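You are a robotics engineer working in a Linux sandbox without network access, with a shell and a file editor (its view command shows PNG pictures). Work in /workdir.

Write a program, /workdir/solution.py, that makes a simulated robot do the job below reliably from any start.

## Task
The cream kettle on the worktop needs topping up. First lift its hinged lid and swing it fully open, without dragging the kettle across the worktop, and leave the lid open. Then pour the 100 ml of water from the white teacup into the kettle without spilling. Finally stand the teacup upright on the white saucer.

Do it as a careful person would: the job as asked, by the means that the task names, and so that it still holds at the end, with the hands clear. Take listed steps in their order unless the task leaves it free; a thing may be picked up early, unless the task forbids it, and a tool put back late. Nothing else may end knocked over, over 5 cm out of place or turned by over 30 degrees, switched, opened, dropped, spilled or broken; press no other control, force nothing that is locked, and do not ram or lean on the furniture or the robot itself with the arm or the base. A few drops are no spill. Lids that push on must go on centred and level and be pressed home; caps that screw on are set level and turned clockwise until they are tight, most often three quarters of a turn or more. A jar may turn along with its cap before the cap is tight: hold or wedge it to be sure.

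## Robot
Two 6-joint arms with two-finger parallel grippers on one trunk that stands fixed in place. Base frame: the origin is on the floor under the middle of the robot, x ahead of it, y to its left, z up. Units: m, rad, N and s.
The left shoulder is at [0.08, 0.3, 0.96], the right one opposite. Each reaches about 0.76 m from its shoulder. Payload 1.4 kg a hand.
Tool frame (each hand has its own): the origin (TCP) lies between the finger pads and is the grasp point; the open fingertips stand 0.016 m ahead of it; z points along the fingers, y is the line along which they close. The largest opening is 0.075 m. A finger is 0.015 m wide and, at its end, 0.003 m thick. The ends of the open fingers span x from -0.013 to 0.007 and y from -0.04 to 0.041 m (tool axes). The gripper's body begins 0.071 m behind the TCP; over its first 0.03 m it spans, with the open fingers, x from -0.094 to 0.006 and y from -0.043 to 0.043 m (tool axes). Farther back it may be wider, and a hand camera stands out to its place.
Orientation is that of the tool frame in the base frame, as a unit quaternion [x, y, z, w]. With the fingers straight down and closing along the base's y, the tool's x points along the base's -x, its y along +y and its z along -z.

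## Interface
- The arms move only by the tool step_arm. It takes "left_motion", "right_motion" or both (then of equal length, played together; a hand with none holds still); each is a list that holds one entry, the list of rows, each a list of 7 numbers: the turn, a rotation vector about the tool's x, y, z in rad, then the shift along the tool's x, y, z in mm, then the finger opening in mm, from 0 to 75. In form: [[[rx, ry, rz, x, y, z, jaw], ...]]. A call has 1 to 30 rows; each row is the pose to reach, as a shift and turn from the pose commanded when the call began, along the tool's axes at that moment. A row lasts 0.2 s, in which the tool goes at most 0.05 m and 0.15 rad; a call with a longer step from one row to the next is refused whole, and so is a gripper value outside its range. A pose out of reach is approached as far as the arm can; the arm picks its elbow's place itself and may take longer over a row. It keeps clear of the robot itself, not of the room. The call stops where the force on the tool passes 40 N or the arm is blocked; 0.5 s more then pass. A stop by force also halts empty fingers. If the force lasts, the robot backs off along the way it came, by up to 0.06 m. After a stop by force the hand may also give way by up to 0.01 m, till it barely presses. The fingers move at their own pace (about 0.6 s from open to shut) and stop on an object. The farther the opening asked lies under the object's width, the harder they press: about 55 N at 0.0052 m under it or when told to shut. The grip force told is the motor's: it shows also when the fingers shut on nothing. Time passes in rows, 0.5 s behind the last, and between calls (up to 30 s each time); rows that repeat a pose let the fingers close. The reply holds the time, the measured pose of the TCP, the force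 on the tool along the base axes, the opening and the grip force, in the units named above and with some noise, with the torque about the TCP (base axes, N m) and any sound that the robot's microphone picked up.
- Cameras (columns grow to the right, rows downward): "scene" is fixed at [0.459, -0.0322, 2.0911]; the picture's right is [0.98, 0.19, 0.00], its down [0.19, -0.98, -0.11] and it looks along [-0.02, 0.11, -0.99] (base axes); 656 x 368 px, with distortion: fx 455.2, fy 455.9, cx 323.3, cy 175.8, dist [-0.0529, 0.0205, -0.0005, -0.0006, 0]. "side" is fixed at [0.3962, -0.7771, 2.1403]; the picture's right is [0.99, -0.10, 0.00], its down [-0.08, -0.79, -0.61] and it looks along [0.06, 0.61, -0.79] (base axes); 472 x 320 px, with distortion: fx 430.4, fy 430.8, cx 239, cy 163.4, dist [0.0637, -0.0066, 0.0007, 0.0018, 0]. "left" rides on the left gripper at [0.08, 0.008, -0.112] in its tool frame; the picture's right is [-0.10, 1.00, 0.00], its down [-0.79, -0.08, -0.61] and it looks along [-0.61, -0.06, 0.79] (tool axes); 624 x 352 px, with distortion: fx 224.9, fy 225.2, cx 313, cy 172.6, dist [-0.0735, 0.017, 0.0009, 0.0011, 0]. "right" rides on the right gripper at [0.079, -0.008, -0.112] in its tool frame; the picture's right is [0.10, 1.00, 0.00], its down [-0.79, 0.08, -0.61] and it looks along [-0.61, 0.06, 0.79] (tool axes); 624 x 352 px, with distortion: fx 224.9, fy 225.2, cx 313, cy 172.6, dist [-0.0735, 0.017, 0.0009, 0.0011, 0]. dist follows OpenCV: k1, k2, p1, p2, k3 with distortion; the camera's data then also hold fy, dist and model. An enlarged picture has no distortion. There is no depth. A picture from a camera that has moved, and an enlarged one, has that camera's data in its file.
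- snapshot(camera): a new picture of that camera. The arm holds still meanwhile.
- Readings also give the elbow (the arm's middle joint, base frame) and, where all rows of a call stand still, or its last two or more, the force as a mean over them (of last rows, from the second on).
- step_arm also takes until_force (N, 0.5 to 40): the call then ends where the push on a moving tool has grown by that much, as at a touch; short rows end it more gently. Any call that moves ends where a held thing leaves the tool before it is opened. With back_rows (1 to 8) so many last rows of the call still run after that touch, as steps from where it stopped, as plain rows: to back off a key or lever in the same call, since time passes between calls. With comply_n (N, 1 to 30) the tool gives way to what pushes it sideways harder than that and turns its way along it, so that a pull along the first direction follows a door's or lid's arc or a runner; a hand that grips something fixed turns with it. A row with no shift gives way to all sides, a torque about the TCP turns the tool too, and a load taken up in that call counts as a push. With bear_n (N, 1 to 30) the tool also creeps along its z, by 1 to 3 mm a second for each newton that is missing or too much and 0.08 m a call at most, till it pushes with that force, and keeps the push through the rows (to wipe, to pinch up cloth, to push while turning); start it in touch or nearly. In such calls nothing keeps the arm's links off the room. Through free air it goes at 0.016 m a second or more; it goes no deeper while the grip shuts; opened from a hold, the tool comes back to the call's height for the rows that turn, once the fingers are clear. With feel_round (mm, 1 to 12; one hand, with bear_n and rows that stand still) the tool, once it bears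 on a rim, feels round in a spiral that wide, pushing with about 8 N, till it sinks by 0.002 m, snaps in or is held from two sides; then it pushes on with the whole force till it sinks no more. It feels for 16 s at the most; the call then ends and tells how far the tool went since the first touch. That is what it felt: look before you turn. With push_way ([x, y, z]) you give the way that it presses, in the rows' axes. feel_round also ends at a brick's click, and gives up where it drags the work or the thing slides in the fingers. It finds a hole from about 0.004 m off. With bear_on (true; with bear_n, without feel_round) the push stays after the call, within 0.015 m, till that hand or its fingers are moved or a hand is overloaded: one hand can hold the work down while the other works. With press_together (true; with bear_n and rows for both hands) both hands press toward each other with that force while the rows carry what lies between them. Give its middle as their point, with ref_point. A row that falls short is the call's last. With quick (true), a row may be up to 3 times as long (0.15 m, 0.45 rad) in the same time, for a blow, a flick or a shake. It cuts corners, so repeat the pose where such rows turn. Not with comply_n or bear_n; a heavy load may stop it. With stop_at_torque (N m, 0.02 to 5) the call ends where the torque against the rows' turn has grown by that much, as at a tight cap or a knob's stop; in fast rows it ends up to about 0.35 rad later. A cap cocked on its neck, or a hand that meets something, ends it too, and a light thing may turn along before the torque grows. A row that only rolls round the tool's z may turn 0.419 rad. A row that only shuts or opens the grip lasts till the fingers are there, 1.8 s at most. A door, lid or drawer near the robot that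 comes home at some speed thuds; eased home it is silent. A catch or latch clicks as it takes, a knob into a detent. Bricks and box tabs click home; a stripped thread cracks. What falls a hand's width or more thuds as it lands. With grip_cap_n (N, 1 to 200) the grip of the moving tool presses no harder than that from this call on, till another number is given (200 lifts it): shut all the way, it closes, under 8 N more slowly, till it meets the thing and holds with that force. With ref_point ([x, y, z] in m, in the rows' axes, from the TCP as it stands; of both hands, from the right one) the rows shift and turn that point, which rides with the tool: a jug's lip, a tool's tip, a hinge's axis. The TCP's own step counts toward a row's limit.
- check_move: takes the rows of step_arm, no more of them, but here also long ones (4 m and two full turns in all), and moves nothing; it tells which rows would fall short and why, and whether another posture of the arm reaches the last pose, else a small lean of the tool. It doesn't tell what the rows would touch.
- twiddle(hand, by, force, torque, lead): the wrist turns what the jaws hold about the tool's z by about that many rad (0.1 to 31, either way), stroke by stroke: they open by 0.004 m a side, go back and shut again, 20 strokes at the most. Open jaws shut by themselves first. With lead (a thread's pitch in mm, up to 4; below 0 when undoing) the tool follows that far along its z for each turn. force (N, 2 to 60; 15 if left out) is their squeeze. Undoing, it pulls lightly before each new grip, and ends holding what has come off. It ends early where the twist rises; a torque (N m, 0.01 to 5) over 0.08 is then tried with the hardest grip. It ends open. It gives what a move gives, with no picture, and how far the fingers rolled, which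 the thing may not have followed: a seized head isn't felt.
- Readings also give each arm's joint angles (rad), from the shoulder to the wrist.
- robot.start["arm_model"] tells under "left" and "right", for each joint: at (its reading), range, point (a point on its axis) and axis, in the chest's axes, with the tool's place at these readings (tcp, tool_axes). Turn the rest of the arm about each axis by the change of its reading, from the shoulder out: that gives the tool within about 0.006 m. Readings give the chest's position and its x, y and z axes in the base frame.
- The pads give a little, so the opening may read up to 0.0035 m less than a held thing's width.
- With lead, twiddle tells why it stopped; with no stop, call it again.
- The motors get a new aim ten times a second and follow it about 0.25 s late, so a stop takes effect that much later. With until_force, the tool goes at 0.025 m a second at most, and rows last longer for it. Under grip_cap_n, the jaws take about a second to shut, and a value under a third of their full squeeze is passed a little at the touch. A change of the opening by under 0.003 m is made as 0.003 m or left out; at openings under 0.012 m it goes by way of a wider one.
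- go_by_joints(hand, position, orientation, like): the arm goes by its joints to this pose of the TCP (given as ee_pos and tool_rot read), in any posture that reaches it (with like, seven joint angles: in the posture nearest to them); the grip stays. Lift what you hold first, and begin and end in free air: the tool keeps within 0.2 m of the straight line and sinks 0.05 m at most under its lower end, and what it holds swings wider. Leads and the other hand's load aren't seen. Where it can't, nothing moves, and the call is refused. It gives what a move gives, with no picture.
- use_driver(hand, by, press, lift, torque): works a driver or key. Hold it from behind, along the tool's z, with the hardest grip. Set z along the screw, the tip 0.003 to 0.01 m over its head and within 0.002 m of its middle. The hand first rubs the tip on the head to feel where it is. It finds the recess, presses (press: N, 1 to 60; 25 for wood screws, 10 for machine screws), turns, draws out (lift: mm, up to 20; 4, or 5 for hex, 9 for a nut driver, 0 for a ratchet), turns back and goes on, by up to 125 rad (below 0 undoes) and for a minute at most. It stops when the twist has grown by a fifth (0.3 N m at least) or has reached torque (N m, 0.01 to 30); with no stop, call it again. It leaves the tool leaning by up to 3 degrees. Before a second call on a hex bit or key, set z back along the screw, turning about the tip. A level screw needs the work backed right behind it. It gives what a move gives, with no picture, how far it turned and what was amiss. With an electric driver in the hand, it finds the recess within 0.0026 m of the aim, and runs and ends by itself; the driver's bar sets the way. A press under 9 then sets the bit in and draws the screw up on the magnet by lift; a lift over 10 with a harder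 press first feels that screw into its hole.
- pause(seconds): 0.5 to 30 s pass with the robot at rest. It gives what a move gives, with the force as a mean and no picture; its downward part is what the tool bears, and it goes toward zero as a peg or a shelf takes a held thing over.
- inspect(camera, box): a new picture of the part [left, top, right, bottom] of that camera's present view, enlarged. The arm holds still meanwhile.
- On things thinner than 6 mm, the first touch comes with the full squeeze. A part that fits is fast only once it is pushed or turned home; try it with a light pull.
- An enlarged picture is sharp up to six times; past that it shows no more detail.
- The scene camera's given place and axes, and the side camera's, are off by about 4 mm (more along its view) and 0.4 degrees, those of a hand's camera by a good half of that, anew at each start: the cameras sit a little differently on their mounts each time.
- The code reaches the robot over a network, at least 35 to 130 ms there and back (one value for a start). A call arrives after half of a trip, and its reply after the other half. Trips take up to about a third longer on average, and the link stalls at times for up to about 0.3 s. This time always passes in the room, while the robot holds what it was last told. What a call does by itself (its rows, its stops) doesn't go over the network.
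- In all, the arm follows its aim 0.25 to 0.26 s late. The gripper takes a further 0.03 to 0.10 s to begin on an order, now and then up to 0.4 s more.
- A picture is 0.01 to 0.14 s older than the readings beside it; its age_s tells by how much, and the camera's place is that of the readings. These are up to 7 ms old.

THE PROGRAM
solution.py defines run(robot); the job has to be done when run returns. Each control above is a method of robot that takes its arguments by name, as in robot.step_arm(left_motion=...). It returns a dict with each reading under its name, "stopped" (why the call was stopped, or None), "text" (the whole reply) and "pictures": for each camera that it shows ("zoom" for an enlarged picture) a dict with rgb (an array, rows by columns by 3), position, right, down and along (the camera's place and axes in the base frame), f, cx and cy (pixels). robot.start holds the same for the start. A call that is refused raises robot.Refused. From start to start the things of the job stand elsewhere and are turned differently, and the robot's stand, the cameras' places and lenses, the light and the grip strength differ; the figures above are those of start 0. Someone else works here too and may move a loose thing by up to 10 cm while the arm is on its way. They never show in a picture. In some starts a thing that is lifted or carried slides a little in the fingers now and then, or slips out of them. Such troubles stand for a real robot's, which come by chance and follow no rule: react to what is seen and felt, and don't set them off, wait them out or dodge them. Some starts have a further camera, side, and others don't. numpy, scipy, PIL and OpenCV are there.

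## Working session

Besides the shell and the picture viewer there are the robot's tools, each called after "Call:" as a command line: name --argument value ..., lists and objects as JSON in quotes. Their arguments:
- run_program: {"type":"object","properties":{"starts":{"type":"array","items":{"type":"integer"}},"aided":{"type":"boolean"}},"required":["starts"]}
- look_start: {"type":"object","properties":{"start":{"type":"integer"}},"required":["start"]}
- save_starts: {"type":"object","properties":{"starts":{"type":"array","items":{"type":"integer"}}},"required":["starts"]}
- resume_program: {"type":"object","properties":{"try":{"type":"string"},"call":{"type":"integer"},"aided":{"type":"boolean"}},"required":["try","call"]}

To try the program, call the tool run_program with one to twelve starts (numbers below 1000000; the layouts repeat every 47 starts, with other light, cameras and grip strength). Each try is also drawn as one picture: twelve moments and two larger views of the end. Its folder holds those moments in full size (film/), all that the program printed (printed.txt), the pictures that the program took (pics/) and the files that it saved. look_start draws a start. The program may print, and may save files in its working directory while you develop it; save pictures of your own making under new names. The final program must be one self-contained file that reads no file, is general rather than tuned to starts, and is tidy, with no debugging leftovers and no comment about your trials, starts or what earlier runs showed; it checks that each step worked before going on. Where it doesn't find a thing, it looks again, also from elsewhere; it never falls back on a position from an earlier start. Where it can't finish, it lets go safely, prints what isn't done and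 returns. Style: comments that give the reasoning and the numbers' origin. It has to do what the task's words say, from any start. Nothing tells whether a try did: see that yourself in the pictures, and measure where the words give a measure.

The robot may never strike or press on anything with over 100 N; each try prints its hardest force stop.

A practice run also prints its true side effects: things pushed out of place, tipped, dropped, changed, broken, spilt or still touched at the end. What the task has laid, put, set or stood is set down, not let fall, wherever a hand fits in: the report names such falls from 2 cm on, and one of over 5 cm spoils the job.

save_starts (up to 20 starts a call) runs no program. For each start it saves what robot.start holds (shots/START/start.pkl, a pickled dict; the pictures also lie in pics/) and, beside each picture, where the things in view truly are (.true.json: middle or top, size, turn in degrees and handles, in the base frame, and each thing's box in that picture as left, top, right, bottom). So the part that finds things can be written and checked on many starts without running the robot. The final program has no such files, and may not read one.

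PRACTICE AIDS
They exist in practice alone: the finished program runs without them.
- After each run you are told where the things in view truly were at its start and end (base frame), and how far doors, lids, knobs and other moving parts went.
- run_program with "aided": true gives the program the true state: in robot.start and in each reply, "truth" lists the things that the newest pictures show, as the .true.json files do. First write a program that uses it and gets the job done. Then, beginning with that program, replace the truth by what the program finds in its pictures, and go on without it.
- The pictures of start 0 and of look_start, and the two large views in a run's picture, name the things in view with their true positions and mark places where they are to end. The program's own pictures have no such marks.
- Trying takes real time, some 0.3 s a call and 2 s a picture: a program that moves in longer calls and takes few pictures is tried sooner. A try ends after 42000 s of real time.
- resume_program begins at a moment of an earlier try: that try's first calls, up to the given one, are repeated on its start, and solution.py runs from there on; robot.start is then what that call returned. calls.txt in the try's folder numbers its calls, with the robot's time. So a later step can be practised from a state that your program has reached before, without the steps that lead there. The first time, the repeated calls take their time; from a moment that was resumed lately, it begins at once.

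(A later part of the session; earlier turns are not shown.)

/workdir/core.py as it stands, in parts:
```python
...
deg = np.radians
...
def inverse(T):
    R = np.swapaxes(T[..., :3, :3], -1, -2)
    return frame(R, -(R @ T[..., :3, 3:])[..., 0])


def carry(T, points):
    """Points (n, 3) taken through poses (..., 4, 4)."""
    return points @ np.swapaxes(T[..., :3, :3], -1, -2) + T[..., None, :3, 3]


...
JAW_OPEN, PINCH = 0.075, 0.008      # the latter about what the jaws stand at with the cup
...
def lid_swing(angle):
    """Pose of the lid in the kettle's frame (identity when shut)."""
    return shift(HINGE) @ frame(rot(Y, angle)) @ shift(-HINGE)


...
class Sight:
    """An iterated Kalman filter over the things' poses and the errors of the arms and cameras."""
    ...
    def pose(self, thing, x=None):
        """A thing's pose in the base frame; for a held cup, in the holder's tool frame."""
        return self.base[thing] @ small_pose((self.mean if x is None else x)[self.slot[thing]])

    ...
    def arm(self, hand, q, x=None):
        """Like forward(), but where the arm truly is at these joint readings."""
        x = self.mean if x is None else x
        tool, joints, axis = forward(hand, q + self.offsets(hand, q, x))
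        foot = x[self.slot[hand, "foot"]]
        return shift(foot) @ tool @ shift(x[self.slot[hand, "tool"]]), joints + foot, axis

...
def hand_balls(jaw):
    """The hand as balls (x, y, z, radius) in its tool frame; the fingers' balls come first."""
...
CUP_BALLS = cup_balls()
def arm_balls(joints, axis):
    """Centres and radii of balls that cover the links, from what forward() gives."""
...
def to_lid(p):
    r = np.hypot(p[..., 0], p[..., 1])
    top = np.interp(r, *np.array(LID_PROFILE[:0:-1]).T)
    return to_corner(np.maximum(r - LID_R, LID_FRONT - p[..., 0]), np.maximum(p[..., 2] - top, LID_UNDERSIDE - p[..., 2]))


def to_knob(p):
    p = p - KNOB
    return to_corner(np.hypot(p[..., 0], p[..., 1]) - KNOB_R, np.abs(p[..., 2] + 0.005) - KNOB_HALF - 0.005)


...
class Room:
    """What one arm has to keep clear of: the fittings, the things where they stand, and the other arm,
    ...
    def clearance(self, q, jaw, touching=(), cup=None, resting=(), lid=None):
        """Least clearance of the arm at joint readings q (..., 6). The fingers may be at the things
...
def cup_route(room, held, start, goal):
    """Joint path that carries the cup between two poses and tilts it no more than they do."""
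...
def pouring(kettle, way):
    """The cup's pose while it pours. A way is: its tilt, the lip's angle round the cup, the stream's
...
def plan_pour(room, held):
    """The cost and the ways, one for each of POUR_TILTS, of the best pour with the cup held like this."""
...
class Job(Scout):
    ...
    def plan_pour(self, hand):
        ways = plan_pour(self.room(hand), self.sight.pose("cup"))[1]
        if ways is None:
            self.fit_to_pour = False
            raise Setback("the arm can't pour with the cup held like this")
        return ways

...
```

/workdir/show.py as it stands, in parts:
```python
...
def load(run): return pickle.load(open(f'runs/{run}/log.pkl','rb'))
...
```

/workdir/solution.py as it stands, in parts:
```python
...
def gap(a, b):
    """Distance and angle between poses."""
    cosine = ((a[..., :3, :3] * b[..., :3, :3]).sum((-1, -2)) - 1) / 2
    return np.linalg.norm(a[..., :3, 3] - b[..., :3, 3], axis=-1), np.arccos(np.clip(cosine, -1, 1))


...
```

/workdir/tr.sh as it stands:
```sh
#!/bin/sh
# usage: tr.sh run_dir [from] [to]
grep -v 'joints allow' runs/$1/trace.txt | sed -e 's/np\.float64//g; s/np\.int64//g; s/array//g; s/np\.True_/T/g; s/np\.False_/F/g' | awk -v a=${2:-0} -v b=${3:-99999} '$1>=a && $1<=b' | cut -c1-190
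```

```bash
cd /workdir && cat src/a_geometry.py | head -190; cat dev/trace.py | head -80; cat resume.py
```

```text
"""Top up the kettle from the teacup, then stand the teacup on the saucer.

The joint readings put the hands several degrees from where they really are, so one estimate
(class Sight) holds the places of the things together with the errors of joints and cameras, and
every picture improves it. The reach is short for this job, so each grip is chosen by trying many
against the arm's kinematics and a model of the room. Units: m, rad, N, in the base frame.
"""
from collections import namedtuple

import cv2
import numpy as np
from scipy.sparse.csgraph import dijkstra
from scipy.spatial.distance import cdist
from scipy.spatial.transform import Rotation

X, Y, Z = np.eye(3)
deg = np.radians


# ---------------------------------------------------------------------------- geometry

def unit(v):
    v = np.asarray(v, float)
    return v / np.maximum(np.linalg.norm(v, axis=-1, keepdims=True), 1e-12)


def rot(axis, angle):
    """Rotation matrices about unit axes; both arguments broadcast."""
    axis, angle = np.asarray(axis, float), np.asarray(angle, float)[..., None, None]
    k = np.cross(np.eye(3), axis[..., None, :])
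    return np.eye(3) + np.sin(angle) * k + (1 - np.cos(angle)) * (k @ k)


def from_vector(v):
    return rot(unit(v), np.linalg.norm(v, axis=-1))


def to_vector(R):
    return Rotation.from_matrix(R).as_rotvec()


def frame(R=np.eye(3), p=(0.0, 0.0, 0.0)):
    """4 x 4 poses from rotations and positions; both arguments broadcast."""
    R, p = np.asarray(R, float), np.asarray(p, float)
    T = np.zeros(np.broadcast_shapes(R.shape[:-2], p.shape[:-1]) + (4, 4))
    T[..., :3, :3], T[..., :3, 3], T[..., 3, 3] = R, p, 1.0
    return T


def shift(v):
    return frame(p=v)


def inverse(T):
    R = np.swapaxes(T[..., :3, :3], -1, -2)
    return frame(R, -(R @ T[..., :3, 3:])[..., 0])


def carry(T, points):
    """Points (n, 3) taken through poses (..., 4, 4)."""
    return points @ np.swapaxes(T[..., :3, :3], -1, -2) + T[..., None, :3, 3]


def small_pose(six):
    return frame(from_vector(six[3:]), six[:3])


def heading(angle):
    angle = np.asarray(angle, float)
    return np.stack([np.cos(angle), np.sin(angle), np.zeros_like(angle)], -1)


def aim(azimuth, tilt, roll):
    """Tool axes whose fingers lean by tilt from straight down toward azimuth."""
    return rot(Z, azimuth) @ rot(Y, np.pi - np.asarray(tilt)) @ rot(Z, roll)


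def grid(*axes):
    return [a.ravel() for a in np.meshgrid(*axes, indexing="ij")]


# ---------------------------------------------------------------------------- the arms
# Lengths, the forearm's bend and the joint ranges are those of robot.start["arm_model"], without
# its third joint, which doesn't move. The right arm is the left one mirrored.

SIDE = {"left": 1.0, "right": -1.0}
ARM_FOOT = np.array([0.06, 0.3, 0.96])
SHOULDER_OUT, UPPER_ARM, FOREARM, WRIST_LINK, FOREARM_BEND = 0.02, 0.264, 0.2522, 0.0741, 0.2402
WRIST_TO_TCP = np.array([0.044, 0.0, 0.1663])
CAMERA_STALK = np.array([[0.0, 0.0, -0.12], [0.087, 0.0, -0.12]])    # its ends, in the tool frame
JOINT_LOW = np.array([-2.583, -1.536, 0.035, -1.536, 0.035, -2.059])
JOINT_HIGH = np.array([3.019, 2.059, 3.054, 1.536, 3.107, 2.059])
LEAST_ELBOW = 0.25      # a straighter elbow gains under 4 mm of reach and tracks badly
JAW_OPEN, PINCH = 0.075, 0.008      # the latter about what the jaws stand at with the cup


def forward(hand, q):
    """Tool pose, the points shoulder / elbow / first and second wrist joint, and the latter's axis."""
    q, s = np.asarray(q, float), SIDE[hand]
    swing = rot(Z, -s * q[..., 0])
    out = swing[..., 0]

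    def link(length, pitch):
        return length * (np.sin(pitch)[..., None] * out + np.cos(pitch)[..., None] * Z)

    pitch = q[..., 1] + q[..., 2] + q[..., 3]
    shoulder = ARM_FOOT * [1, s, 1] + SHOULDER_OUT * out
    elbow = shoulder + link(UPPER_ARM, q[..., 1])
    wrist1 = elbow + link(FOREARM, q[..., 1] + q[..., 2] - FOREARM_BEND)
    wrist2 = wrist1 + link(WRIST_LINK, pitch)
    R = swing @ rot(Y, pitch) @ rot(X, -s * (q[..., 4] - np.pi / 2)) @ rot(Z, -s * q[..., 5])
    return (frame(R, wrist2 + R @ WRIST_TO_TCP), np.stack([shoulder, elbow, wrist1, wrist2], -2),
            link(1.0, pitch - np.pi / 2))


def solve(hand, T):
    """Joint angles for tool poses (elbow up), and how far (rad) they keep from the arm's limits."""
    s, R = SIDE[hand], T[..., :3, :3]
    wrist = T[..., :3, 3] - R @ WRIST_TO_TCP - ARM_FOOT * [1, s, 1]
    azimuth = np.arctan2(wrist[..., 1], wrist[..., 0])
    M = rot(Z, -azimuth) @ R
    pitch = (np.arctan2(M[..., 0, 2], M[..., 2, 2]) + 0.8) % (2 * np.pi) - 0.8
    out = np.hypot(wrist[..., 0], wrist[..., 1]) - SHOULDER_OUT - WRIST_LINK * np.sin(pitch)
    up = wrist[..., 2] - WRIST_LINK * np.cos(pitch)
    cosine = (out ** 2 + up ** 2 - UPPER_ARM ** 2 - FOREARM ** 2) / (2 * UPPER_ARM * FOREARM)
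    bend = np.arccos(np.clip(cosine, -1, 1))
    lift = np.arctan2(out, up) - np.arctan2(FOREARM * np.sin(bend), UPPER_ARM + FOREARM * np.cos(bend))
    elbow = bend + FOREARM_BEND
    q = np.stack([-s * azimuth, lift, elbow, pitch - lift - elbow,
                  np.pi / 2 + s * np.arcsin(np.clip(M[..., 1, 2], -1, 1)),
                  -s * np.arctan2(M[..., 1, 0], M[..., 1, 1])], -1)
    room = np.minimum(q - JOINT_LOW, JOINT_HIGH - q).min(-1)
    return q, np.minimum(room, bend - LEAST_ELBOW - np.maximum(cosine - 1, 0))


# ---------------------------------------------------------------------------- the things
# Sizes were measured in enlarged pictures, to about 1 mm. Each thing's own frame stands on its
# axis at its foot, with x toward its handle.

WORKTOP = 0.91
KETTLE_FOOT_R, KETTLE_FOOT, KETTLE_TOP_R, KETTLE_TOP = 0.078, 0.0134, 0.059, 0.196
KETTLE_HANDLE = np.array([[0.063, 0, 0.177], [0.096, 0, 0.180], [0.113, 0, 0.173], [0.121, 0, 0.159],
                          [0.127, 0, 0.072], [0.1235, 0, 0.0575], [0.112, 0, 0.046], [0.081, 0, 0.036]])
KETTLE_HANDLE_R = 0.0113
SPOUT_TIP = np.array([-0.082, 0.0, 0.197])
SWITCH_YAW = deg(-60)
SWITCH = 0.1125 * heading(SWITCH_YAW) + 0.021 * Z
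HINGE = np.array([0.058, 0.0, 0.199])
LID_R, LID_FRONT = 0.059, -0.042        # the lid is round, but cut straight at the spout
LID_PROFILE = [(0.058, 0.1965), (LID_R, 0.201), (0.052, 0.2027), (0.04, 0.2047), (0.022, 0.2063), (0.0, 0.207)]
PLUG_R, PLUG_ENDS, LID_UNDERSIDE = 0.052, (-0.039, 0.045), 0.194     # what sits in the kettle's mouth
LID_OPEN = deg(82)
KNOB, KNOB_R, KNOB_HALF = np.array([-0.015, 0.0, 0.221]), 0.0117, 0.0043
CUP_R, CUP_TOP, CUP_WALL = 0.0427, 0.062, 0.003
CUP_PROFILE = [(0.022, 0.0), (0.0277, 0.010), (0.0344, 0.019), (0.0392, 0.029), (0.0412, 0.043), (CUP_R, CUP_TOP)]
CUP_HANDLE = np.array([[0.044, 0, 0.053], [0.055, 0, 0.055], [0.064, 0, 0.046], [0.063, 0, 0.034],
                       [0.054, 0, 0.026], [0.035, 0, 0.018]])
CUP_HANDLE_R, CUP_HANDLE_HALF_WIDTH = 0.0035, 0.0056
SAUCER_R, SAUCER_TOP, WELL_R, WELL_FLOOR = 0.0747, 0.0185, 0.032, 0.009


def standing(x, y, yaw=0.0):
    return frame(rot(Z, yaw), [x, y, WORKTOP])


def lid_swing(angle):
    """Pose of the lid in the kettle's frame (identity when shut)."""
    return shift(HINGE) @ frame(rot(Y, angle)) @ shift(-HINGE)


def turned(profile, n=48, centre=(0.0, 0.0, 0.0)):
    """Points of a solid of revolution with these (radius, height) pairs."""
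    ring = heading(np.arange(n) * 2 * np.pi / n)
    return np.concatenate([r * ring + z * Z for r, z in profile]) + centre


def rod(a, b, radii):
    ball = turned([(np.cos(e), np.sin(e)) for e in deg([-90, -60, -30, 0, 30, 60, 90])], 12) * radii
    return np.concatenate([a + ball, b + ball])


def block(xs, ys, zs):
    return np.stack(grid(xs, ys, zs), -1)


import pickle,time
np.set_printoptions(precision=3,suppress=True,linewidth=170)
LOG=[]; TR=open('trace.txt','w'); CALLS=[0]; DEPTH=[0]
def say(*a): print('%3d'%CALLS[0],' '*DEPTH[0],*a,file=TR,flush=True)
STATES={}; JOB=[None]; LASTS=[None]
def keep_state():
    j=JOB[0]
    if j is None: return
    S=j.sight; d={k:v for k,v in j.__dict__.items() if k not in('robot','reading','sight','grip')}
    d['edge']=S.edge; d['grip']=j.grip and [i for i,g in enumerate(CUP_GRIPS) if g is j.grip][0]
    b=pickle.dumps((d,(S.mean,S.cov,S.base,S.holder,S.seen_at)))
    if b!=LASTS[0]: STATES[CALLS[0]]=LASTS[0]=b
_init=Job.__init__
def _i(self,robot): _init(self,robot); JOB[0]=self
Job.__init__=_i
class Counting:
    def __init__(s,r): s.r=r; s.start=r.start; s.Refused=r.Refused
    def __getattr__(s,n):
        def f(**k):
            keep_state(); out=getattr(s.r,n)(**k); CALLS[0]+=1; s.last=out
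            ex=[l for l in out['text'].split('\n') if l and not l.startswith(('left_','right_','chest','stopped: None','time','taken')) and 'joints allow' not in l] if n in('step_arm','pause') else []
            if ex: say('   !',ex)
            return out
        return f
_wrap=Rig.wrap
def _w(self,camera,data):
    P=_wrap(self,camera,data); P.idx=-1
    if not any(data is d for d in self.robot.start['pictures'].values()):
        P.idx=len(LOG); S=self.sight
        d=dict(data); d['rgb']=cv2.imencode('.png',np.asarray(data['rgb'],np.uint8))[1]
        LOG.append(dict(cam=camera,pic=d,tag='',edge=S.edge,truth=self.robot.last.get('truth'),joints=P.joints,jaws=P.jaws,state=(S.mean.copy(),S.cov.astype(np.float64),dict(S.base),S.holder,dict(S.seen_at))))
        P.truth=LOG[-1]['truth']
    return P
Rig.wrap=_w
_fit=Sight.fit
def _f(self,P,things):
    r=_fit(self,P,things); ex=''
    T={t['name']:t for t in getattr(P,'truth',None) or []}
    if 'kettle lid' in T and 'kettle' in things: ex+=' LID %.1f/%s %s'%(np.degrees(r[0][self.slot['lid']][0]),T['kettle lid']['now'],T['kettle lid']['pivot'])
    if 'teacup' in T and 'cup' in things:
        C=self.frames(P.joints,r[0])['cup']; ex+=' CUP err %s tilt %.0f/%s'%(np.round(1000*((C@[.013,0,.031,1])[:3]-T['teacup']['centre'])),np.degrees(np.arccos(min(C[2,2],1))),T['teacup']['tilt'])
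    say('fit',P.idx,P.camera,' '.join('%s %.2f/%d'%(k,*v) for k,v in r[2].items() if v[1])+' z%.1f'%r[3]+ex); return r
Sight.fit=_f
def traced(cls,name,after=None):
    f=getattr(cls,name)
    def g(self,*a,**k):
        say(name,*[x for x in a if isinstance(x,str)]); DEPTH[0]+=1
        try:
            r=f(self,*a,**k)
            if after: say('=',after(self,r,*a))
            return r
        except Exception as e: say('RAISED',repr(e)); raise
        finally: DEPTH[0]-=1
    setattr(cls,name,g)
def _p(T): return '%s %.0f'%(T[:3,3],np.degrees(np.arctan2(T[1,0],T[0,0])))
traced(Scout,'find',lambda s,r,t:_p(s.sight.pose(t)))
traced(Scout,'reach',lambda s,r,h,t,a,g,j:np.round(1000*(inverse(s.sight.pose(t))@s.tool(h)-g)[:3,3],1))
traced(Job,'hold_kettle',lambda s,r,h,hold,*a:((inverse(s.sight.pose('kettle'))@s.tool(h)@np.r_[hold.point,1])[:3],s.width(h)))
traced(Job,'take_cup',lambda s,r,p:(p.picks[0],s.width(s.sight.holder),s.sight.mean[s.sight.slot['cup']]))
traced(Job,'put_cup',lambda s,r,p:_p(s.cup()))
traced(Job,'lid_is_open',lambda s,r:r); traced(Job,'work_catch')
traced(Job,'swing',lambda s,r,*a:'%.1f'%np.degrees(s.sight.lid))
def _ka(self, hand):
    knob = (inverse(self.sight.pose('kettle')) @ self.tool(hand) @ np.r_[KNOB_IN_HAND, 1])[:3]
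    return np.diff([np.arctan2(p[2], -p[0]) for p in (KNOB - HINGE, knob - HINGE)])[0]
Job.knob_angle=_ka
for n in ('survey','open_lid','unlatch','push_lid','pour','tip_cup','serve','lower_and_release','clear_hands','give_up'): traced(Job,n)
_ck=Job.check_knob
def _c(s,h):
    K=inverse(s.sight.pose('kettle')); ex=''
    if 'truth' in s.robot.start and SPY: s.robot.snapshot(camera='scene'); T={t['name']:t for t in s.robot.last['truth']}; l,k=T.get('kettle lid',{}),T.get('kettle',{}); ex='TRUE lid %s piv %s tilt %s yaw %s'%(l.get('now'),l.get('pivot'),k.get('tilt'),k.get('yaw'))
    say('knob w%.0f'%(1000*s.width(h)),'a%.1f'%np.degrees(s.knob_angle(h)),*[np.round(1000*(K@s.tool(x))[:3,3]).astype(int) for x in (h,other(h))],'roll %.0f'%np.degrees(np.arcsin(s.tool(h)[2,1])),ex)
    _ck(s,h)
Job.check_knob=_c
_lean=Rig.lean
def _l(s,h,f,*at): a=s.tool(h); _lean(s,h,f,*at); say('lean',h,f,np.round(1000*(s.tool(h)-a)[:3,3],1))
Rig.lean=_l
_pu=plan_unlatching; _ps=plan_swing
"""resume.py RUN CALL : writes dev/state.py with the job's state after that call."""
import sys,pickle,os,base64,zlib,json,numpy as np
run,call=sys.argv[1],int(sys.argv[2])
if os.path.exists(f'runs/{run}/states.pkl'):
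    S=pickle.load(open(f'runs/{run}/states.pkl','rb')); b=S[max(k for k in S if k<=call)]
else:
    L=pickle.load(open(f'runs/{run}/log.pkl','rb')); b=pickle.dumps((eval(sys.argv[4]),L[int(sys.argv[3])]['state']))
cams={}
for c in('scene','side'):
    f=f'runs/{run}/pics/000_{c}.json'
    if os.path.exists(f):
        import cv2
        cams[c]=(json.load(open(f)),cv2.imread(f[:-4]+'png').shape)
open('dev/state.py','w').write('''
import base64,zlib
STATE=%r
CAMS=%r
CALLS[0]=%d
def revive(robot):
    d,s=pickle.loads(zlib.decompress(base64.b64decode(STATE)))
    robot.start=dict(robot.start); robot.start['pictures']={c:dict(j,rgb=np.full(sh,128,np.uint8)) for c,(j,sh) in CAMS.items()}
    job=Job(robot); S=job.sight; S.mean,S.cov,S.base,S.holder,S.seen_at=s
    S.edge=d.pop('edge'); job.__dict__.update(d)
    if job.grip is not None: job.grip=CUP_GRIPS[job.grip]
    return job
'''%(base64.b64encode(zlib.compress(b)).decode(),cams,call))
```

```bash
cd /workdir && cat > t_tmp.py <<'E'
from core import *
import pickle,sys
np.set_printoptions(precision=3,suppress=True,linewidth=170)
L=pickle.load(open('runs/055_start17/log.pkl','rb'))
def S_of(i):
    S=Sight(); S.mean,S.cov,S.base,S.holder,S.seen_at=L[i]['state']; S.edge=L[i]['edge']; return S
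S=S_of(59)
q0=L[58]['joints']['left']; q1=L[59]['joints']['left']; q2=L[60]['joints']['left']
held=S.pose('cup'); K=S.pose('kettle')
room=Room(S,'left',L[59]['joints']['right'])
def parts(q,lid):
    tool,j,ax=S.arm('left',q); b=hand_balls(PINCH); c,r=arm_balls(j,ax)
    out={}
    for n,p,rr in(('hand',carry(tool,b[:,:3]),b[:,3]),('arm',c,r),('cup',carry(tool@held,CUP_BALLS[:,:3]),CUP_BALLS[:,3])):
        p=carry(inverse(K@lid_swing(lid)),p)
        d=np.minimum(to_lid(p),to_knob(p))-rr; out[n]=(round(1000*d.min()),int(d.argmin()))
    return out
for i in(57,58,59,60,63):
    q=L[i]['joints']['left']; print(i,q,(inverse(K)@S.arm('left',q)[0]@held)[:3,3],parts(q,deg(82)))
S8=S_of(58)
ways=plan_pour(room,held)[1]; print(ways)
goal=pouring(K,ways[0])
path=cup_route(room,held,S.arm('left',q0)[0]@held,goal)
for q in path[::3]: print((inverse(K)@S.arm('left',q)[0]@held)[:3,3],parts(q,deg(82)), '%.3f'%room.clearance(q,PINCH,cup=held))
E
python t_tmp.py; cat src/d_m_cup_plans.py
```

```text
57 [-0.276  0.428  1.435  0.632  0.654 -0.857] [0.165 0.19  0.047] {'hand': (219, 33), 'arm': (293, 6), 'cup': (180, 48)}
58 [ 0.005  0.133  1.299  0.752  1.084 -0.332] [0.093 0.157 0.187] {'hand': (145, 7), 'arm': (241, 6), 'cup': (69, 48)}
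59 [0.365 0.449 0.686 1.009 1.482 0.129] [0.019 0.055 0.223] {'hand': (55, 0), 'arm': (178, 6), 'cup': (-7, 23)}
60 [0.529 0.665 0.33  1.154 1.527 0.286] [-0.06   0.004  0.218] {'hand': (86, 24), 'arm': (172, 6), 'cup': (48, 51)}
63 [0.529 0.7   0.26  1.182 1.531 0.302] [-0.059  0.002  0.219] {'hand': (85, 24), 'arm': (172, 6), 'cup': (47, 51)}
[[ 0.279  5.236  1.571 -0.029  0.014  0.016]
 [ 0.524  5.236  1.571  0.     0.     0.016]
 [ 0.785  4.974  1.571  0.     0.     0.016]
 [ 1.047  4.712  1.571  0.     0.     0.016]
 [ 1.326  4.712  1.571  0.     0.     0.016]
 [ 1.623  4.712  1.571  0.     0.     0.016]]
[0.093 0.157 0.186] {'hand': (145, 7), 'arm': (241, 6), 'cup': (69, 48)} 0.068
[0.072 0.151 0.195] {'hand': (137, 7), 'arm': (238, 6), 'cup': (57, 48)} 0.056
[0.05  0.146 0.204] {'hand': (131, 1), 'arm': (238, 6), 'cup': (50, 34)} 0.050
[0.029 0.14  0.213] {'hand': (128, 1), 'arm': (238, 6), 'cup': (45, 35)} 0.045
[0.015 0.136 0.219] {'hand': (128, 0), 'arm': (240, 6), 'cup': (43, 35)} 0.044
[0.003 0.118 0.222] {'hand': (116, 0), 'arm': (230, 6), 'cup': (35, 36)} 0.035
[-0.009  0.101  0.225] {'hand': (106, 0), 'arm': (222, 6), 'cup': (27, 36)} 0.029
[-0.021  0.084  0.228] {'hand': (99, 0), 'arm': (214, 6), 'cup': (26, 37)} 0.028
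[-0.033  0.067  0.231] {'hand': (96, 6), 'arm': (207, 6), 'cup': (27, 51)} 0.030
[-0.045  0.049  0.234] {'hand': (95, 6), 'arm': (200, 6), 'cup': (35, 52)} 0.034
[-0.056  0.032  0.237] {'hand': (97, 12), 'arm': (195, 6), 'cup': (44, 52)} 0.037
[-0.068  0.015  0.24 ] {'hand': (101, 12), 'arm': (190, 6), 'cup': (55, 52)} 0.040
[-0.067  0.005  0.236] {'hand': (95, 18), 'arm': (181, 6), 'cup': (54, 52)} 0.034
[-0.052 -0.009  0.218] {'hand': (73, 24), 'arm': (156, 6), 'cup': (42, 52)} 0.017


# ---------------------------------------------------------------------------- choosing how to handle the cup
# The cup is wider than the hand opens. It pours well only when held by its handle, which may point
# anywhere, so it is first turned or moved by the rim, one finger inside and one outside, where that
# is needed. "held" is always the cup's pose in the tool frame.

RIM_JAW, CUP_HANDLE_JAW = 0.03, 0.036       # 12 mm or more to spare on each side
RIM_DEPTH = 0.021       # of the fingertip under the rim; the water stands about 26 mm under it
WALL_SLOPE = np.arctan2(CUP_R - CUP_PROFILE[-2][0], CUP_TOP - CUP_PROFILE[-2][1])
LIFT = 0.045            # straight up and down at each end of a carry
TURNS = deg(np.arange(0, 360, 15))
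EXTRA_MOVE = 2.0        # the price of setting the cup down on the way, in the units of ease()
POUR_TILTS = deg([16, 30, 45, 60, 76, 93])      # the wall slopes down to the lip from 86 degrees on
DRY_TILT = deg(20)      # 100 ml reach the lip at about 34 degrees
MOUTH = np.array([-0.004, 0.0, KETTLE_TOP])     # the middle of what the open lid leaves free

# The tool's pose in the cup's frame and the pose it comes from, the opening on the way, the least
# and most that the shut jaws should read, the steps of TURNS round the cup at which it may be used.
Grip = namedtuple("Grip", "tool start jaw width places price")


def rim_grip(side, tilt):
    height = CUP_TOP - RIM_DEPTH + 0.016 * np.cos(tilt) + 0.006 * np.sin(tilt)
    tool = frame(rot(Y, WALL_SLOPE) @ aim(side * np.pi / 2, tilt, 0.0), [CUP_R - 0.003, 0.0, height])
    balls = hand_balls(RIM_JAW)
    spare = (to_cup_handle(carry(frame(rot(Z, TURNS)) @ tool, balls[:, :3])) - balls[:, 3]).min(-1)
    return Grip(tool, raised(tool, LIFT), RIM_JAW, (0.001, 0.012), np.flatnonzero(spare > 0.012), 0.3)


def handle_grip(tilt, price):
    """The handle lies between the pads, and the fingers end 3 mm from the wall."""
    tool = frame(aim(np.pi, tilt, 0.0), [0.0635, 0.0, 0.047])
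    return Grip(tool, backed(tool, STAND_OFF), CUP_HANDLE_JAW, (0.007, 0.015), np.array([0]), price)


# Flatter fingers reach farther over the kettle. Beyond 59 degrees the hand's camera would meet the
# worktop, so the two flattest grips work only where it hangs over the front edge.
POURING_GRIPS = [handle_grip(deg(tilt), price) for tilt, price in ((48, 0.0), (59, 0.0), (75, 0.3), (86, 1.2))]
CUP_GRIPS = POURING_GRIPS + [rim_grip(side, deg(tilt)) for side in (1, -1) for tilt in (26, 40, 52)]


def standing_cost(room, cups, tool, grip):
    """Cost of the hand's being at the pose tool on cups that stand at these poses, of coming there and
    of lifting them."""
    worth = np.full(cups.shape[:-2], 2.0)
    for pose in (tool, raised(tool, LIFT), tool @ inverse(grip.tool) @ grip.start):
        alive = np.isfinite(worth)
        worth[alive] = np.minimum(worth[alive], ease(room, cups[alive] @ pose, grip.jaw))
    return 2.0 - worth


class CupPlan:
    """The cheapest chains of picks and set-downs, by value iteration over places and headings.
    The first place is where the cup stands or was taken from, the second the saucer."""

    def __init__(self, sight, cup, pour_costs=None):
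        self.rooms = {hand: Room(sight, hand) for hand in SIDE}
        for room in self.rooms.values():
            room.poses.pop("cup", None)
        # Free places lie well on the worktop, in front of what stands at its back and short of the sink.
        feet = block(sight.edge + np.array([0.065, 0.1, 0.14, 0.18, 0.22]), np.arange(-0.3, 0.31, 0.05), (WORKTOP,))
        feet = np.r_[[cup[:3, 3], well(sight)], feet]
        stands = frame(rot(Z, np.arctan2(cup[1, 0], cup[0, 0]) + TURNS), feet[:, None])
        spare = room.distance(carry(stands, CUP_BALLS[:, :3]), ("worktop",)) - CUP_BALLS[:, 3]
        crowding = np.where(spare.min(-1) > 0.022, 12 * np.maximum(0.045 - spare.min(-1), 0), np.inf)
        crowding[1] = 0.0
        keep = np.isfinite(crowding).any(1) | (np.arange(len(feet)) == 0)
        self.stands, self.crowding = stands[keep], crowding[keep]
        self.ways = [(hand, kind, standing_cost(self.rooms[hand], self.stands, grip.tool, grip))
                     for hand in SIDE for kind, grip in enumerate(CUP_GRIPS)]
        self.cost = np.full(self.crowding.shape, np.inf)
        self.cost[1] = 0.0
        onward = self.iterate({}, self.crowding)
        if pour_costs:
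            # The full cup stays off the saucer; a pour also pays for the way on from it to the saucer.
            self.cost[:] = self.crowding[1] = np.inf
            self.iterate({key: cost + onward[key + (0,)] for key, cost in pour_costs.items()}, self.crowding)

    def iterate(self, endings, crowding):
        """Fills cost, the price of the rest of the job from each stand, and picks, the ways to begin."""
        onward = {}
        for _ in range(3):
            self.picks = []
            for hand, kind, at in self.ways:
                for place in CUP_GRIPS[kind].places:
                    here, ending = np.roll(at, -place, 1), endings.get((hand, kind), np.inf)
                    rest = onward[hand, kind, place] = min(ending, EXTRA_MOVE + (here + crowding + self.cost).min())
                    total = here + CUP_GRIPS[kind].price + rest
                    self.cost = np.minimum(self.cost, total)
                    self.picks += [(total[0, 0], hand, kind, place, rest == ending)] * bool(total[0, 0] < np.inf)
        self.picks.sort()
        return onward

    def set_downs(self, hand, grip, held, now):
        """Where to stand the held cup, best first; of two equal places the nearer one."""
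        total = standing_cost(self.rooms[hand], self.stands, inverse(held), grip) + self.crowding + self.cost
        distance, angle = gap(self.stands, now)
        total += 2.0 * distance + 0.1 * angle
        order = np.argsort(total, axis=None)[:np.isfinite(total).sum()]
        return self.stands.reshape(-1, 4, 4)[order]


def well(sight):
    return sight.pose("saucer")[:3, 3] + WELL_FLOOR * Z


def pouring(kettle, way):
    """The cup's pose while it pours. A way is: its tilt, the lip's angle round the cup, the stream's
    direction, the shift (x, y) of where the stream lands, and the cup's height over the kettle."""
    way = np.asarray(way)
    tilt, lip, azimuth = way[..., 0], way[..., 1], way[..., 2]
    radii, heights = np.array(CUP_PROFILE).T
    hang = ((CUP_TOP - heights) * np.cos(tilt)[..., None] - (CUP_R - radii) * np.sin(tilt)[..., None]).max(-1)
    # The first drops run back along the cup's wall, so the lip is set a little beyond the middle.
    place = carry(kettle, MOUTH[None])[0] + 0.004 * heading(azimuth) + way[..., 3:] + hang[..., None] * Z
    return (frame(rot(Z, azimuth) @ rot(Y, tilt) @ rot(Z, -lip), place)
            @ shift(-CUP_R * heading(lip) - CUP_TOP * Z))


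def pour_stage(room, held, tilt, lip, azimuth):
    """For each lip and direction, the best way at this tilt, its joint readings and its cost."""
    kettle = room.poses["kettle"]
    inward = unit((ARM_FOOT * [1, SIDE[room.hand], 1] - kettle[:3, 3]) * [1, 1, 0])
    off_lid = -kettle[:3, 0]
    shifts = [(0, 0), (0.012, 0), (0, 0.012), (0.022, 0), (0.015, 0.015), (0, 0.022), (0.032, 0), (0.022, 0.022)]
    wet = tilt > DRY_TILT
    shifts += [(0.05, 0), (0.07, 0), (0.045, 0.03)] * (not wet)
    shifts = [a * inward + b * off_lid for a, b in shifts]
    aside = np.sign(inward @ kettle[:3, 1]) * kettle[:3, 1]
    shifts += [0.025 * aside, 0.05 * aside, 0.05 * aside + 0.03 * inward]
    shifts = [s + height * Z for s in shifts for height in (0.016, 0.028, 0.045)]
    shifts = [s for s in shifts if not wet or np.hypot(*s[:2]) < 0.0335]
    price = [(np.hypot(*s[:2]) / (0.028 if wet else 0.09)) ** 2 + 12 * (s[2] - 0.016) for s in shifts]
    ways, cost = np.zeros((len(lip), 6)), np.full(len(lip), np.inf)
    for k in np.argsort(price):
        i = np.flatnonzero(cost > price[k] + 0.15)
        tried = np.c_[np.full(len(i), tilt), lip[i], azimuth[i], np.tile(shifts[k], (len(i), 1))]
        total = price[k] + 2.0 - ease(room, pouring(kettle, tried) @ inverse(held), PINCH, 0.008, cup=held)
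        better = total < cost[i]
        ways[i[better]], cost[i[better]] = tried[better], total[better]
    ways, cost = ways[cost < np.inf], cost[cost < np.inf]
    return ways, room.sight.readings_for(room.hand, pouring(kettle, ways) @ inverse(held))[0], cost


def plan_pour(room, held):
    """The cost and the ways, one for each of POUR_TILTS, of the best pour with the cup held like this."""
    fingers = inverse(held)[:2, 3]
    lips = deg(np.arange(45, 316, 15))      # the water keeps off the handle and the fingers
    lips = lips[np.cos(lips - np.arctan2(fingers[1], fingers[0])) < np.cos(deg(44))]
    lip, azimuth = grid(lips, deg(np.arange(0, 360, 10)))
    paths = None
    for tilt in POUR_TILTS:
        ways, joints, cost = pour_stage(room, held, tilt, lip, azimuth)
        if paths is not None and len(ways):
            turn = (ways[:, None, 1:3] - paths[:, -1, 1:3] + np.pi) % (2 * np.pi) - np.pi
            steps = np.abs(joints[:, None] - last_joints).max(-1)
            # A lip that wanders swirls the water, and a stream that swings is harder to aim.
            totals = last_cost + 1.5 * (turn ** 2).sum(-1) + 0.8 * steps ** 2 + np.where(steps > 0.9, np.inf, 0)
            source, rows = totals.argmin(1), np.arange(len(ways))
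            ways[:, 1:3] = paths[source, -1, 1:3] + turn[rows, source]
            paths, cost = np.concatenate([paths[source], ways[:, None]], 1), cost + totals[rows, source]
        elif len(ways):
            paths = ways[:, None]
        if not np.isfinite(cost).any():
            return np.inf, None
        last_joints, last_cost = joints, cost
    return cost.min(), paths[cost.argmin()]
```

```bash
cd /workdir && cat >> t_tmp.py <<'E'
print('----')
r8=Room(S8,'left',L[58]['joints']['right']); ways=plan_pour(r8,S8.pose('cup'))[1]; print(ways[0], S8.pose('cup')-held)
goal=pouring(K,ways[0])
path=cup_route(room,held,S.arm('left',q0)[0]@held,goal)
for q in path[::2]: print(q,(inverse(K)@S.arm('left',q)[0]@held)[:3,3],parts(q,deg(82))['cup'], '%.3f'%room.clearance(q,PINCH,cup=held), '%.3f'%gap(S.arm('left',q)[0],goal@inverse(held))[0])
E
python t_tmp.py | sed -n '/----/,$p'; diff <(sed -n 1,2020p runs/055_start17/solution.py) <(sed -n 1,2020p solution.py) | head
```

```text
----
[ 0.279  4.712  1.222 -0.02   0.01   0.016] [[-0.091  0.019 -0.062  0.002]
 [ 0.016  0.    -0.014 -0.001]
 [-0.062 -0.005  0.091 -0.   ]
 [ 0.     0.     0.     0.   ]]
[ 0.005  0.133  1.299  0.752  1.084 -0.332] [0.093 0.157 0.186] (69, 48) 0.068 0.225
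[ 0.012  0.153  1.26   0.767  1.094 -0.323] [0.095 0.154 0.19 ] (66, 48) 0.065 0.223
[ 0.018  0.174  1.219  0.784  1.104 -0.314] [0.097 0.15  0.194] (63, 47) 0.063 0.221
[ 0.025  0.197  1.176  0.801  1.114 -0.306] [0.099 0.146 0.198] (60, 47) 0.060 0.219
[ 0.031  0.22   1.131  0.82   1.124 -0.297] [0.101 0.142 0.202] (58, 47) 0.057 0.217
[ 0.034  0.232  1.107  0.83   1.129 -0.293] [0.101 0.14  0.203] (56, 33) 0.056 0.216
[ 0.029  0.25   1.086  0.824  1.172 -0.256] [0.115 0.141 0.203] (65, 33) 0.064 0.224
[ 0.024  0.271  1.059  0.821  1.216 -0.219] [0.13  0.143 0.203] (76, 33) 0.075 0.232
[ 0.02   0.297  1.025  0.823  1.261 -0.183] [0.144 0.144 0.202] (86, 46) 0.084 0.240
[ 0.017  0.327  0.984  0.829  1.306 -0.147] [0.158 0.146 0.202] (97, 46) 0.095 0.249
[ 0.016  0.344  0.96   0.835  1.329 -0.13 ] [0.165 0.146 0.202] (103, 46) 0.101 0.253
[ 0.044  0.343  0.954  0.843  1.341 -0.107] [0.153 0.138 0.203] (89, 32) 0.088 0.240
[ 0.072  0.343  0.947  0.852  1.353 -0.083] [0.141 0.131 0.204] (76, 32) 0.074 0.226
[ 0.1    0.345  0.937  0.861  1.364 -0.06 ] [0.129 0.123 0.204] (62, 32) 0.061 0.213
[ 0.128  0.349  0.925  0.871  1.376 -0.037] [0.117 0.115 0.205] (48, 32) 0.047 0.200
[ 0.156  0.354  0.911  0.881  1.388 -0.013] [0.105 0.107 0.206] (35, 32) 0.034 0.186
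[0.185 0.362 0.895 0.892 1.399 0.011] [0.094 0.099 0.207] (22, 32) 0.020 0.173
[0.213 0.371 0.876 0.903 1.41  0.034] [0.082 0.091 0.208] (9, 32) 0.008 0.160
[0.241 0.381 0.854 0.915 1.421 0.058] [0.07  0.083 0.209] (0, 32) 0.000 0.146
[0.268 0.394 0.829 0.928 1.432 0.081] [0.058 0.076 0.21 ] (-7, 33) -0.008 0.133
[0.296 0.41  0.801 0.942 1.443 0.105] [0.046 0.068 0.21 ] (-5, 20) -0.007 0.120
[0.323 0.427 0.768 0.958 1.453 0.129] [0.035 0.06  0.211] (-7, 21) -0.006 0.106
[0.35  0.448 0.731 0.976 1.463 0.152] [0.023 0.052 0.212] (-7, 49) -0.008 0.093
[0.377 0.472 0.688 0.995 1.473 0.175] [0.011 0.044 0.213] (-6, 36) -0.008 0.080
[0.403 0.501 0.636 1.019 1.482 0.198] [-0.001  0.036  0.214] (-8, 51) -0.005 0.067
[0.429 0.535 0.573 1.048 1.491 0.221] [-0.013  0.028  0.215] (3, 51) 0.006 0.053
[0.455 0.581 0.488 1.087 1.499 0.243] [-0.024  0.021  0.216] (14, 51) 0.015 0.040
[0.48  0.668 0.32  1.169 1.507 0.266] [-0.036  0.013  0.216] (25, 51) 0.016 0.027
[0.505 0.702 0.261 1.194 1.515 0.288] [-0.049  0.007  0.215] (37, 51) 0.014 0.014
[0.529 0.708 0.261 1.188 1.523 0.31 ] [-0.061  0.001  0.213] (49, 51) 0.012 0.006
```

```bash
cd /workdir && ./tr.sh 055_start40 24 | grep -v ' fit ' | grep -v 'RAISED\|find\|marks' | cut -c1-150 | head -90
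```

```text
 24  open_lid
 24   lid_is_open
 26     = [0.706 0.023 0.91 ] -165
 28    = False
 28   unlatch
 28    plan ('left', ([128.,  93.,   0.]), 'handle', ([-0.966,  0.   , -0.259]))
 28    hold_kettle right
 28     reach right kettle
 46      = [-0.6 -0.3 -0.6]
 48     lean right [-0. -0. -4.] [-0.5  0.8 -2.1]
 48     = (([ 0.095, -0.001,  0.178]), 0.0237)
 48    reach left kettle
 63     = [ 1.   1.  -0.4]
 65    knob w23 a0.6 [-12  -4 219] [ 96   3 175] roll 1 TRUE lid -0.0 piv [0.649, 0.003, 1.109] tilt 0 yaw -165.0
 65    work_catch left
 67     knob w23 a1.6 [-12  -3 221] [ 96   4 176] roll 2 TRUE lid 0.1 piv [0.649, 0.002, 1.109] tilt 0 yaw -165.0
 69     knob w23 a2.5 [-13  -2 222] [ 97   3 176] roll 3 TRUE lid 0.0 piv [0.648, 0.002, 1.109] tilt 0 yaw -165.0
 71     knob w23 a2.5 [-13  -3 222] [ 96   3 176] roll 3 TRUE lid 0.1 piv [0.649, 0.002, 1.109] tilt 0 yaw -165.0
 73     knob w23 a1.8 [-12  -3 221] [ 96   3 175] roll 4 TRUE lid 0.1 piv [0.649, 0.002, 1.109] tilt 0 yaw -165.0
 75     knob w23 a2.5 [-12  -3 222] [ 95   4 176] roll 5 TRUE lid 0.1 piv [0.649, 0.002, 1.109] tilt 0 yaw -165.0
 77     knob w22 a3.2 [-12  -2 223] [ 96   5 176] roll 7 TRUE lid 0.1 piv [0.648, 0.002, 1.109] tilt 0 yaw -165.0
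 79     knob w22 a3.7 [-10  -2 223] [ 99   3 176] roll 8 TRUE lid 0.1 piv [0.647, 0.0, 1.109] tilt 1 yaw -165.0
 81     knob w22 a4.2 [-10  -2 224] [ 99   4 175] roll 10 TRUE lid 0.1 piv [0.646, 0.001, 1.109] tilt 1 yaw -165.0
 82    clear_hands
 85     lean right [0. 0. 4.] [ 1.6 -0.8  2.9]
 92    = [0.706 0.02  0.91 ] -165
 92   plan ('left', ([135.01 ,  93.007,  -0.15 ]), '82', [])
 92   reach left kettle
106    = [-0.   0.   0.5]
108   knob w24 a-2.3 [-12  -3 216] [586 440 201] roll -0 TRUE lid 0.0 piv [0.648, 0.001, 1.109] tilt 0 yaw -165.0
108   swing left
111       ! ['stopped in row 5 (left hand): the held thing left the tool; the commanded pose is now the measured one']
111  clear_hands
115  open_lid
115   lid_is_open
117     = [0.706 0.02  0.91 ] -165
119    = False
119   plan ('left', ([135.01 ,  93.007,  -0.15 ]), '82', [])
119   reach left kettle
132    = [-1.  -0.  -0.1]
134   knob w23 a1.7 [-11  -2 221] [586 440 202] roll 1 TRUE lid -0.0 piv [0.649, 0.0, 1.109] tilt 0 yaw -165.0
134   swing left
137       ! ['stopped in row 5 (left hand): the held thing left the tool; the commanded pose is now the measured one']
137  clear_hands
141  open_lid
141   lid_is_open
143     = [0.707 0.02  0.91 ] -165
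145    = False
145   plan ('left', ([150.011,  93.007,  -0.45 ]), '82', [])
145   reach left kettle
161    = [-0.6  0.  -0.9]
163   knob w23 a-0.1 [-11  -3 219] [591 437 201] roll 1 TRUE lid -0.0 piv [0.65, 0.0, 1.109] tilt 0 yaw -165.0
163   swing left
167    = 12.8
168   knob w23 a11.3 [ -3  -3 231] [586 439 201] roll 13 TRUE lid 0.0 piv [0.646, 0.001, 1.109] tilt 1 yaw -166.0
168   swing left
169       ! ['stopped in row 6 (left hand): the held thing left the tool; the commanded pose is now the measured one']
169  clear_hands
172  open_lid
172   lid_is_open
174     = [0.707 0.02  0.91 ] -166
176    = False
176   plan ('left', ([150.011,  93.007,  -0.45 ]), '82', [])
176   reach left kettle
193    = [-0.7 -0.1 -1.3]
195   knob w23 a1.5 [ -9  -1 220] [590 438 202] roll 1 TRUE lid 0.0 piv [0.65, 0.001, 1.109] tilt 0 yaw -165.0
195   swing left
199    = 10.0
200   knob w23 a10.4 [  0  -4 228] [590 436 202] roll 13 TRUE lid 0.0 piv [0.643, 0.001, 1.109] tilt 2 yaw -165.0
200   swing left
201       ! ['stopped in row 5 (left hand): the held thing left the tool; the commanded pose is now the measured one']
201  clear_hands
205  open_lid
205   lid_is_open
207     = [0.705 0.021 0.91 ] -165
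209    = False
209   plan ('left', ([127.509,  93.007,  -0.   ]), '82', [])
209   reach left kettle
222    = [-0.7 -1.1 -0.6]
224   knob w24 a-0.3 [-13  -4 219] [593 431 202] roll 1 TRUE lid 0.0 piv [0.648, 0.001, 1.109] tilt 0 yaw -165.0
224   swing left
227       ! ['stopped in row 4 (left hand): the held thing left the tool; the commanded pose is now the measured one']
227  clear_hands
231  open_lid
231   lid_is_open
233     = [0.706 0.021 0.91 ] -164
235    = False
235   plan ('left', ([135.01 ,  93.007,  -0.15 ]), '82', [])
235   reach left kettle
252    = [-0.2  1.1 -0.6]
```

```bash
cd /workdir && ./tr.sh 055_start21 24 125 | grep -v ' fit ' | grep -v 'RAISED\|find\|marks' | cut -c1-150 | head -50; echo; ./tr.sh 055_start37 24 230 | grep -v ' fit ' | grep -v 'find\|marks' | cut -c1-150 | head -110
```

```text
 24  open_lid
 24   lid_is_open
 26     = [0.731 0.085 0.91 ] 113
 28    = False
 28   unlatch
 28    plan ('left', ([240.,  93.,   0.]), 'spout', ([ 0.128, -0.97 ,  0.208]))
 28    hold_kettle right
 28     reach right kettle
 45      = [-0.1 -0.4  0.2]
 46     lean right [-0. -0. -4.] [ 1.2 -1.  -4.2]
 46     = (([-0.068,  0.007,  0.201]), 0.0)
 46    reach left kettle
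 60     = [ 0.  -0.6  0.6]
 62    knob w22 a-0.6 [-13   4 218] [-70  23 202] roll -1 TRUE lid -0.0 piv [0.71, 0.141, 1.109] tilt 0 yaw 114.0
 62    work_catch left
 64     knob w22 a2.5 [-12   3 222] [-70  23 202] roll -1 TRUE lid 0.1 piv [0.71, 0.141, 1.109] tilt 0 yaw 114.0
 66     knob w22 a1.3 [-12   3 220] [-71  23 202] roll -2 TRUE lid 0.1 piv [0.71, 0.141, 1.109] tilt 0 yaw 114.0
 68     knob w22 a1.3 [-12   3 220] [-69  23 202] roll -2 TRUE lid 0.1 piv [0.71, 0.141, 1.109] tilt 0 yaw 114.0
 70     knob w22 a1.0 [-13   2 220] [-70  23 202] roll -2 TRUE lid 0.1 piv [0.71, 0.141, 1.109] tilt 0 yaw 114.0
 72     knob w22 a1.6 [-13   2 221] [-70  23 202] roll -2 TRUE lid 0.1 piv [0.71, 0.141, 1.109] tilt 0 yaw 114.0
 74     knob w22 a0.9 [-13   3 220] [-70  23 202] roll -2 TRUE lid 0.1 piv [0.71, 0.141, 1.109] tilt 0 yaw 114.0
 76     knob w22 a1.2 [-12   2 220] [-69  23 202] roll -3 TRUE lid 0.1 piv [0.711, 0.142, 1.109] tilt 0 yaw 114.0
 77        ! ['stopped in row 15 (left hand): the held thing left the tool; the commanded pose is now the measured one']
 77  clear_hands
 80   lean right [0. 0. 4.] [-5.1 -0.8 37.5]
 83  open_lid
 83   lid_is_open
 85     = [0.739 0.094 0.91 ] 116
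 87    = False
 87   plan ('left', ([232.517,  87.006,  -0.   ]), '82', [])
 87   reach left kettle
103    = [ 0.1 -0.1  0.4]
105   knob w23 a1.0 [-13   5 221] [-402  704  208] roll -1 TRUE lid 2.9 piv [0.733, 0.154, 1.109] tilt 0 yaw 99.0
105   swing left
109    = 16.5
110   knob w23 a16.9 [ -6   4 240] [-402  704  208] roll -19 TRUE lid 19.4 piv [0.732, 0.153, 1.109] tilt 0 yaw 98.0
110   swing left
112    = 81.9
113   knob w23 a79.9 [ 65   4 272] [-466  664  208] roll -53 TRUE lid 82.0 piv [0.717, 0.163, 1.109] tilt 0 yaw 106.0
113   clear_hands
115       ! ['left hand out of reach, approached as far as the arm can: row 7 (row 7: joint 4 at its end (1 is at the shoulder); short by 0.005 m and 
116       ! ['left hand out of reach, approached as far as the arm can: row 5 (row 5: joint 4 at its end (1 is at the shoulder); short by 0.003 m and 
117   lid_is_open
122     = [0.73  0.105 0.91 ] 106
124    = True
124  pour

 24     = [ 0.695 -0.089  0.91 ] -171
 26    = False
 26   unlatch
 26    plan ('right', ([225.,  93.,   0.]), 'handle', ([-0.892,  0.37 , -0.259]))
 26    hold_kettle left
 26     reach left kettle
 41      = [ 0.4 -0.6  1. ]
 43     lean left [-0. -0. -4.] [-0.9 -1.6 -2.3]
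 43     = (([0.088, 0.001, 0.178]), 0.0256)
 43    reach right kettle
 61     = [-0.9 -0.7 -0.4]
 63    knob w23 a-2.2 [-11   2 216] [ 89   0 177] roll -0 TRUE lid -0.0 piv [0.64, -0.105, 1.109] tilt 1 yaw -166.0
 63    work_catch right
 65     knob w23 a0.5 [-11   0 219] [ 90   1 176] roll -1 TRUE lid 0.1 piv [0.64, -0.104, 1.109] tilt 1 yaw -165.0
 67     knob w23 a1.1 [ -9   0 219] [ 89  -1 175] roll -2 TRUE lid 0.1 piv [0.639, -0.104, 1.109] tilt 1 yaw -165.0
 69     knob w23 a0.4 [-10   0 219] [ 91   1 176] roll -4 TRUE lid 0.1 piv [0.639, -0.104, 1.109] tilt 1 yaw -165.0
 71     knob w23 a0.5 [-10   1 219] [ 89   0 175] roll -5 TRUE lid 0.1 piv [0.639, -0.104, 1.109] tilt 1 yaw -164.0
 73     knob w22 a1.0 [-11   1 220] [ 89   1 176] roll -7 TRUE lid 0.1 piv [0.64, -0.105, 1.109] tilt 1 yaw -164.0
 75     knob w23 a15.4 [ -8  -3 240] [ 86  -1 176] roll -14 TRUE lid 16.9 piv [0.644, -0.1, 1.109] tilt 0 yaw -163.0
 76    clear_hands
 80     lean left [0. 0. 4.] [-0.1  0.1  1.5]
 87    = [ 0.699 -0.077  0.91 ] -162
 87   plan ('right', ([202.515,  87.006,  -0.6  ]), '82', [])
 87   reach right kettle
102    = [-1.1  1.7 -3.9]
104   knob w24 a-0.4 [-11   2 219] [ 226 -754  217] roll -1 TRUE lid 2.9 piv [0.645, -0.1, 1.109] tilt 0 yaw -162.0
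104   swing right
108    = 15.5
109   knob w24 a15.5 [  3   5 234] [ 226 -754  217] roll -9 TRUE lid 14.9 piv [0.639, -0.103, 1.109] tilt 0 yaw -165.0
109   swing right
111    = 81.0
112   knob w24 a81.4 [ 73   1 277] [ 226 -754  217] roll -24 TRUE lid 75.0 piv [0.636, -0.104, 1.109] tilt 0 yaw -166.0
112   clear_hands
115   lid_is_open
120     = [ 0.691 -0.085  0.91 ] -166
122    = False
122   RAISED Setback("the lid didn't stay open")
122  clear_hands
122  open_lid
122   lid_is_open
124     = [ 0.69  -0.085  0.91 ] -166
126    = False
126   plan ('right', ([157.512,  87.006,  -0.6  ]), '82', [])
126   reach right kettle
142    = [-0.6 -0.9  0.6]
144   knob w23 a0.6 [-11  -2 220] [ 312 -727  216] roll 0 TRUE lid 2.9 piv [0.636, -0.104, 1.109] tilt 0 yaw -166.0
144   swing right
148    = 17.2
149   knob w23 a16.0 [ -3  -3 238] [ 301 -731  216] roll 9 TRUE lid 18.2 piv [0.635, -0.105, 1.109] tilt 0 yaw -165.0
149   swing right
153    = 82.5
154   knob w23 a82.6 [ 74   0 274] [ 301 -731  216] roll 24 TRUE lid 76.0 piv [0.622, -0.108, 1.109] tilt 0 yaw -158.0
154   clear_hands
158   lid_is_open
163     = [ 0.673 -0.081  0.91 ] -158
165    = False
165   RAISED Setback("the lid didn't stay open")
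165  clear_hands
165  open_lid
165   lid_is_open
167     = [ 0.673 -0.081  0.91 ] -158
169    = False
169   plan ('right', ([157.512,  80.006,  -0.6  ]), '82', [])
169   reach right kettle
182    = [-0.4  0.5 -0.1]
184   knob w24 a0.0 [-11  -2 220] [ 199 -752  216] roll 0 TRUE lid 2.8 piv [0.622, -0.108, 1.109] tilt 0 yaw -158.0
184   swing right
188    = 20.6
189   knob w24 a16.8 [ -2  -2 240] [ 199 -752  216] roll 9 TRUE lid 19.7 piv [0.621, -0.108, 1.109] tilt 0 yaw -158.0
189   swing right
193    = 81.5
194   knob w24 a81.9 [ 74   2 276] [ 199 -752  216] roll 23 TRUE lid 80.1 piv [0.614, -0.11, 1.109] tilt 0 yaw -155.0
194   clear_hands
198   lid_is_open
203     = [ 0.664 -0.081  0.91 ] -155
205    = True
205  pour
207    = [ 0.664 -0.081  0.91 ] -155
209    = [ 0.431 -0.378  0.91 ] -2
211    = [0.415 0.082 0.91 ] -11
211   take_cup
211    reach left cup
224     = [ 0.7 -0.3  0.1]
226    lean left [0.  0.  1.8] [ 0.6 -0.3  0.4]
```

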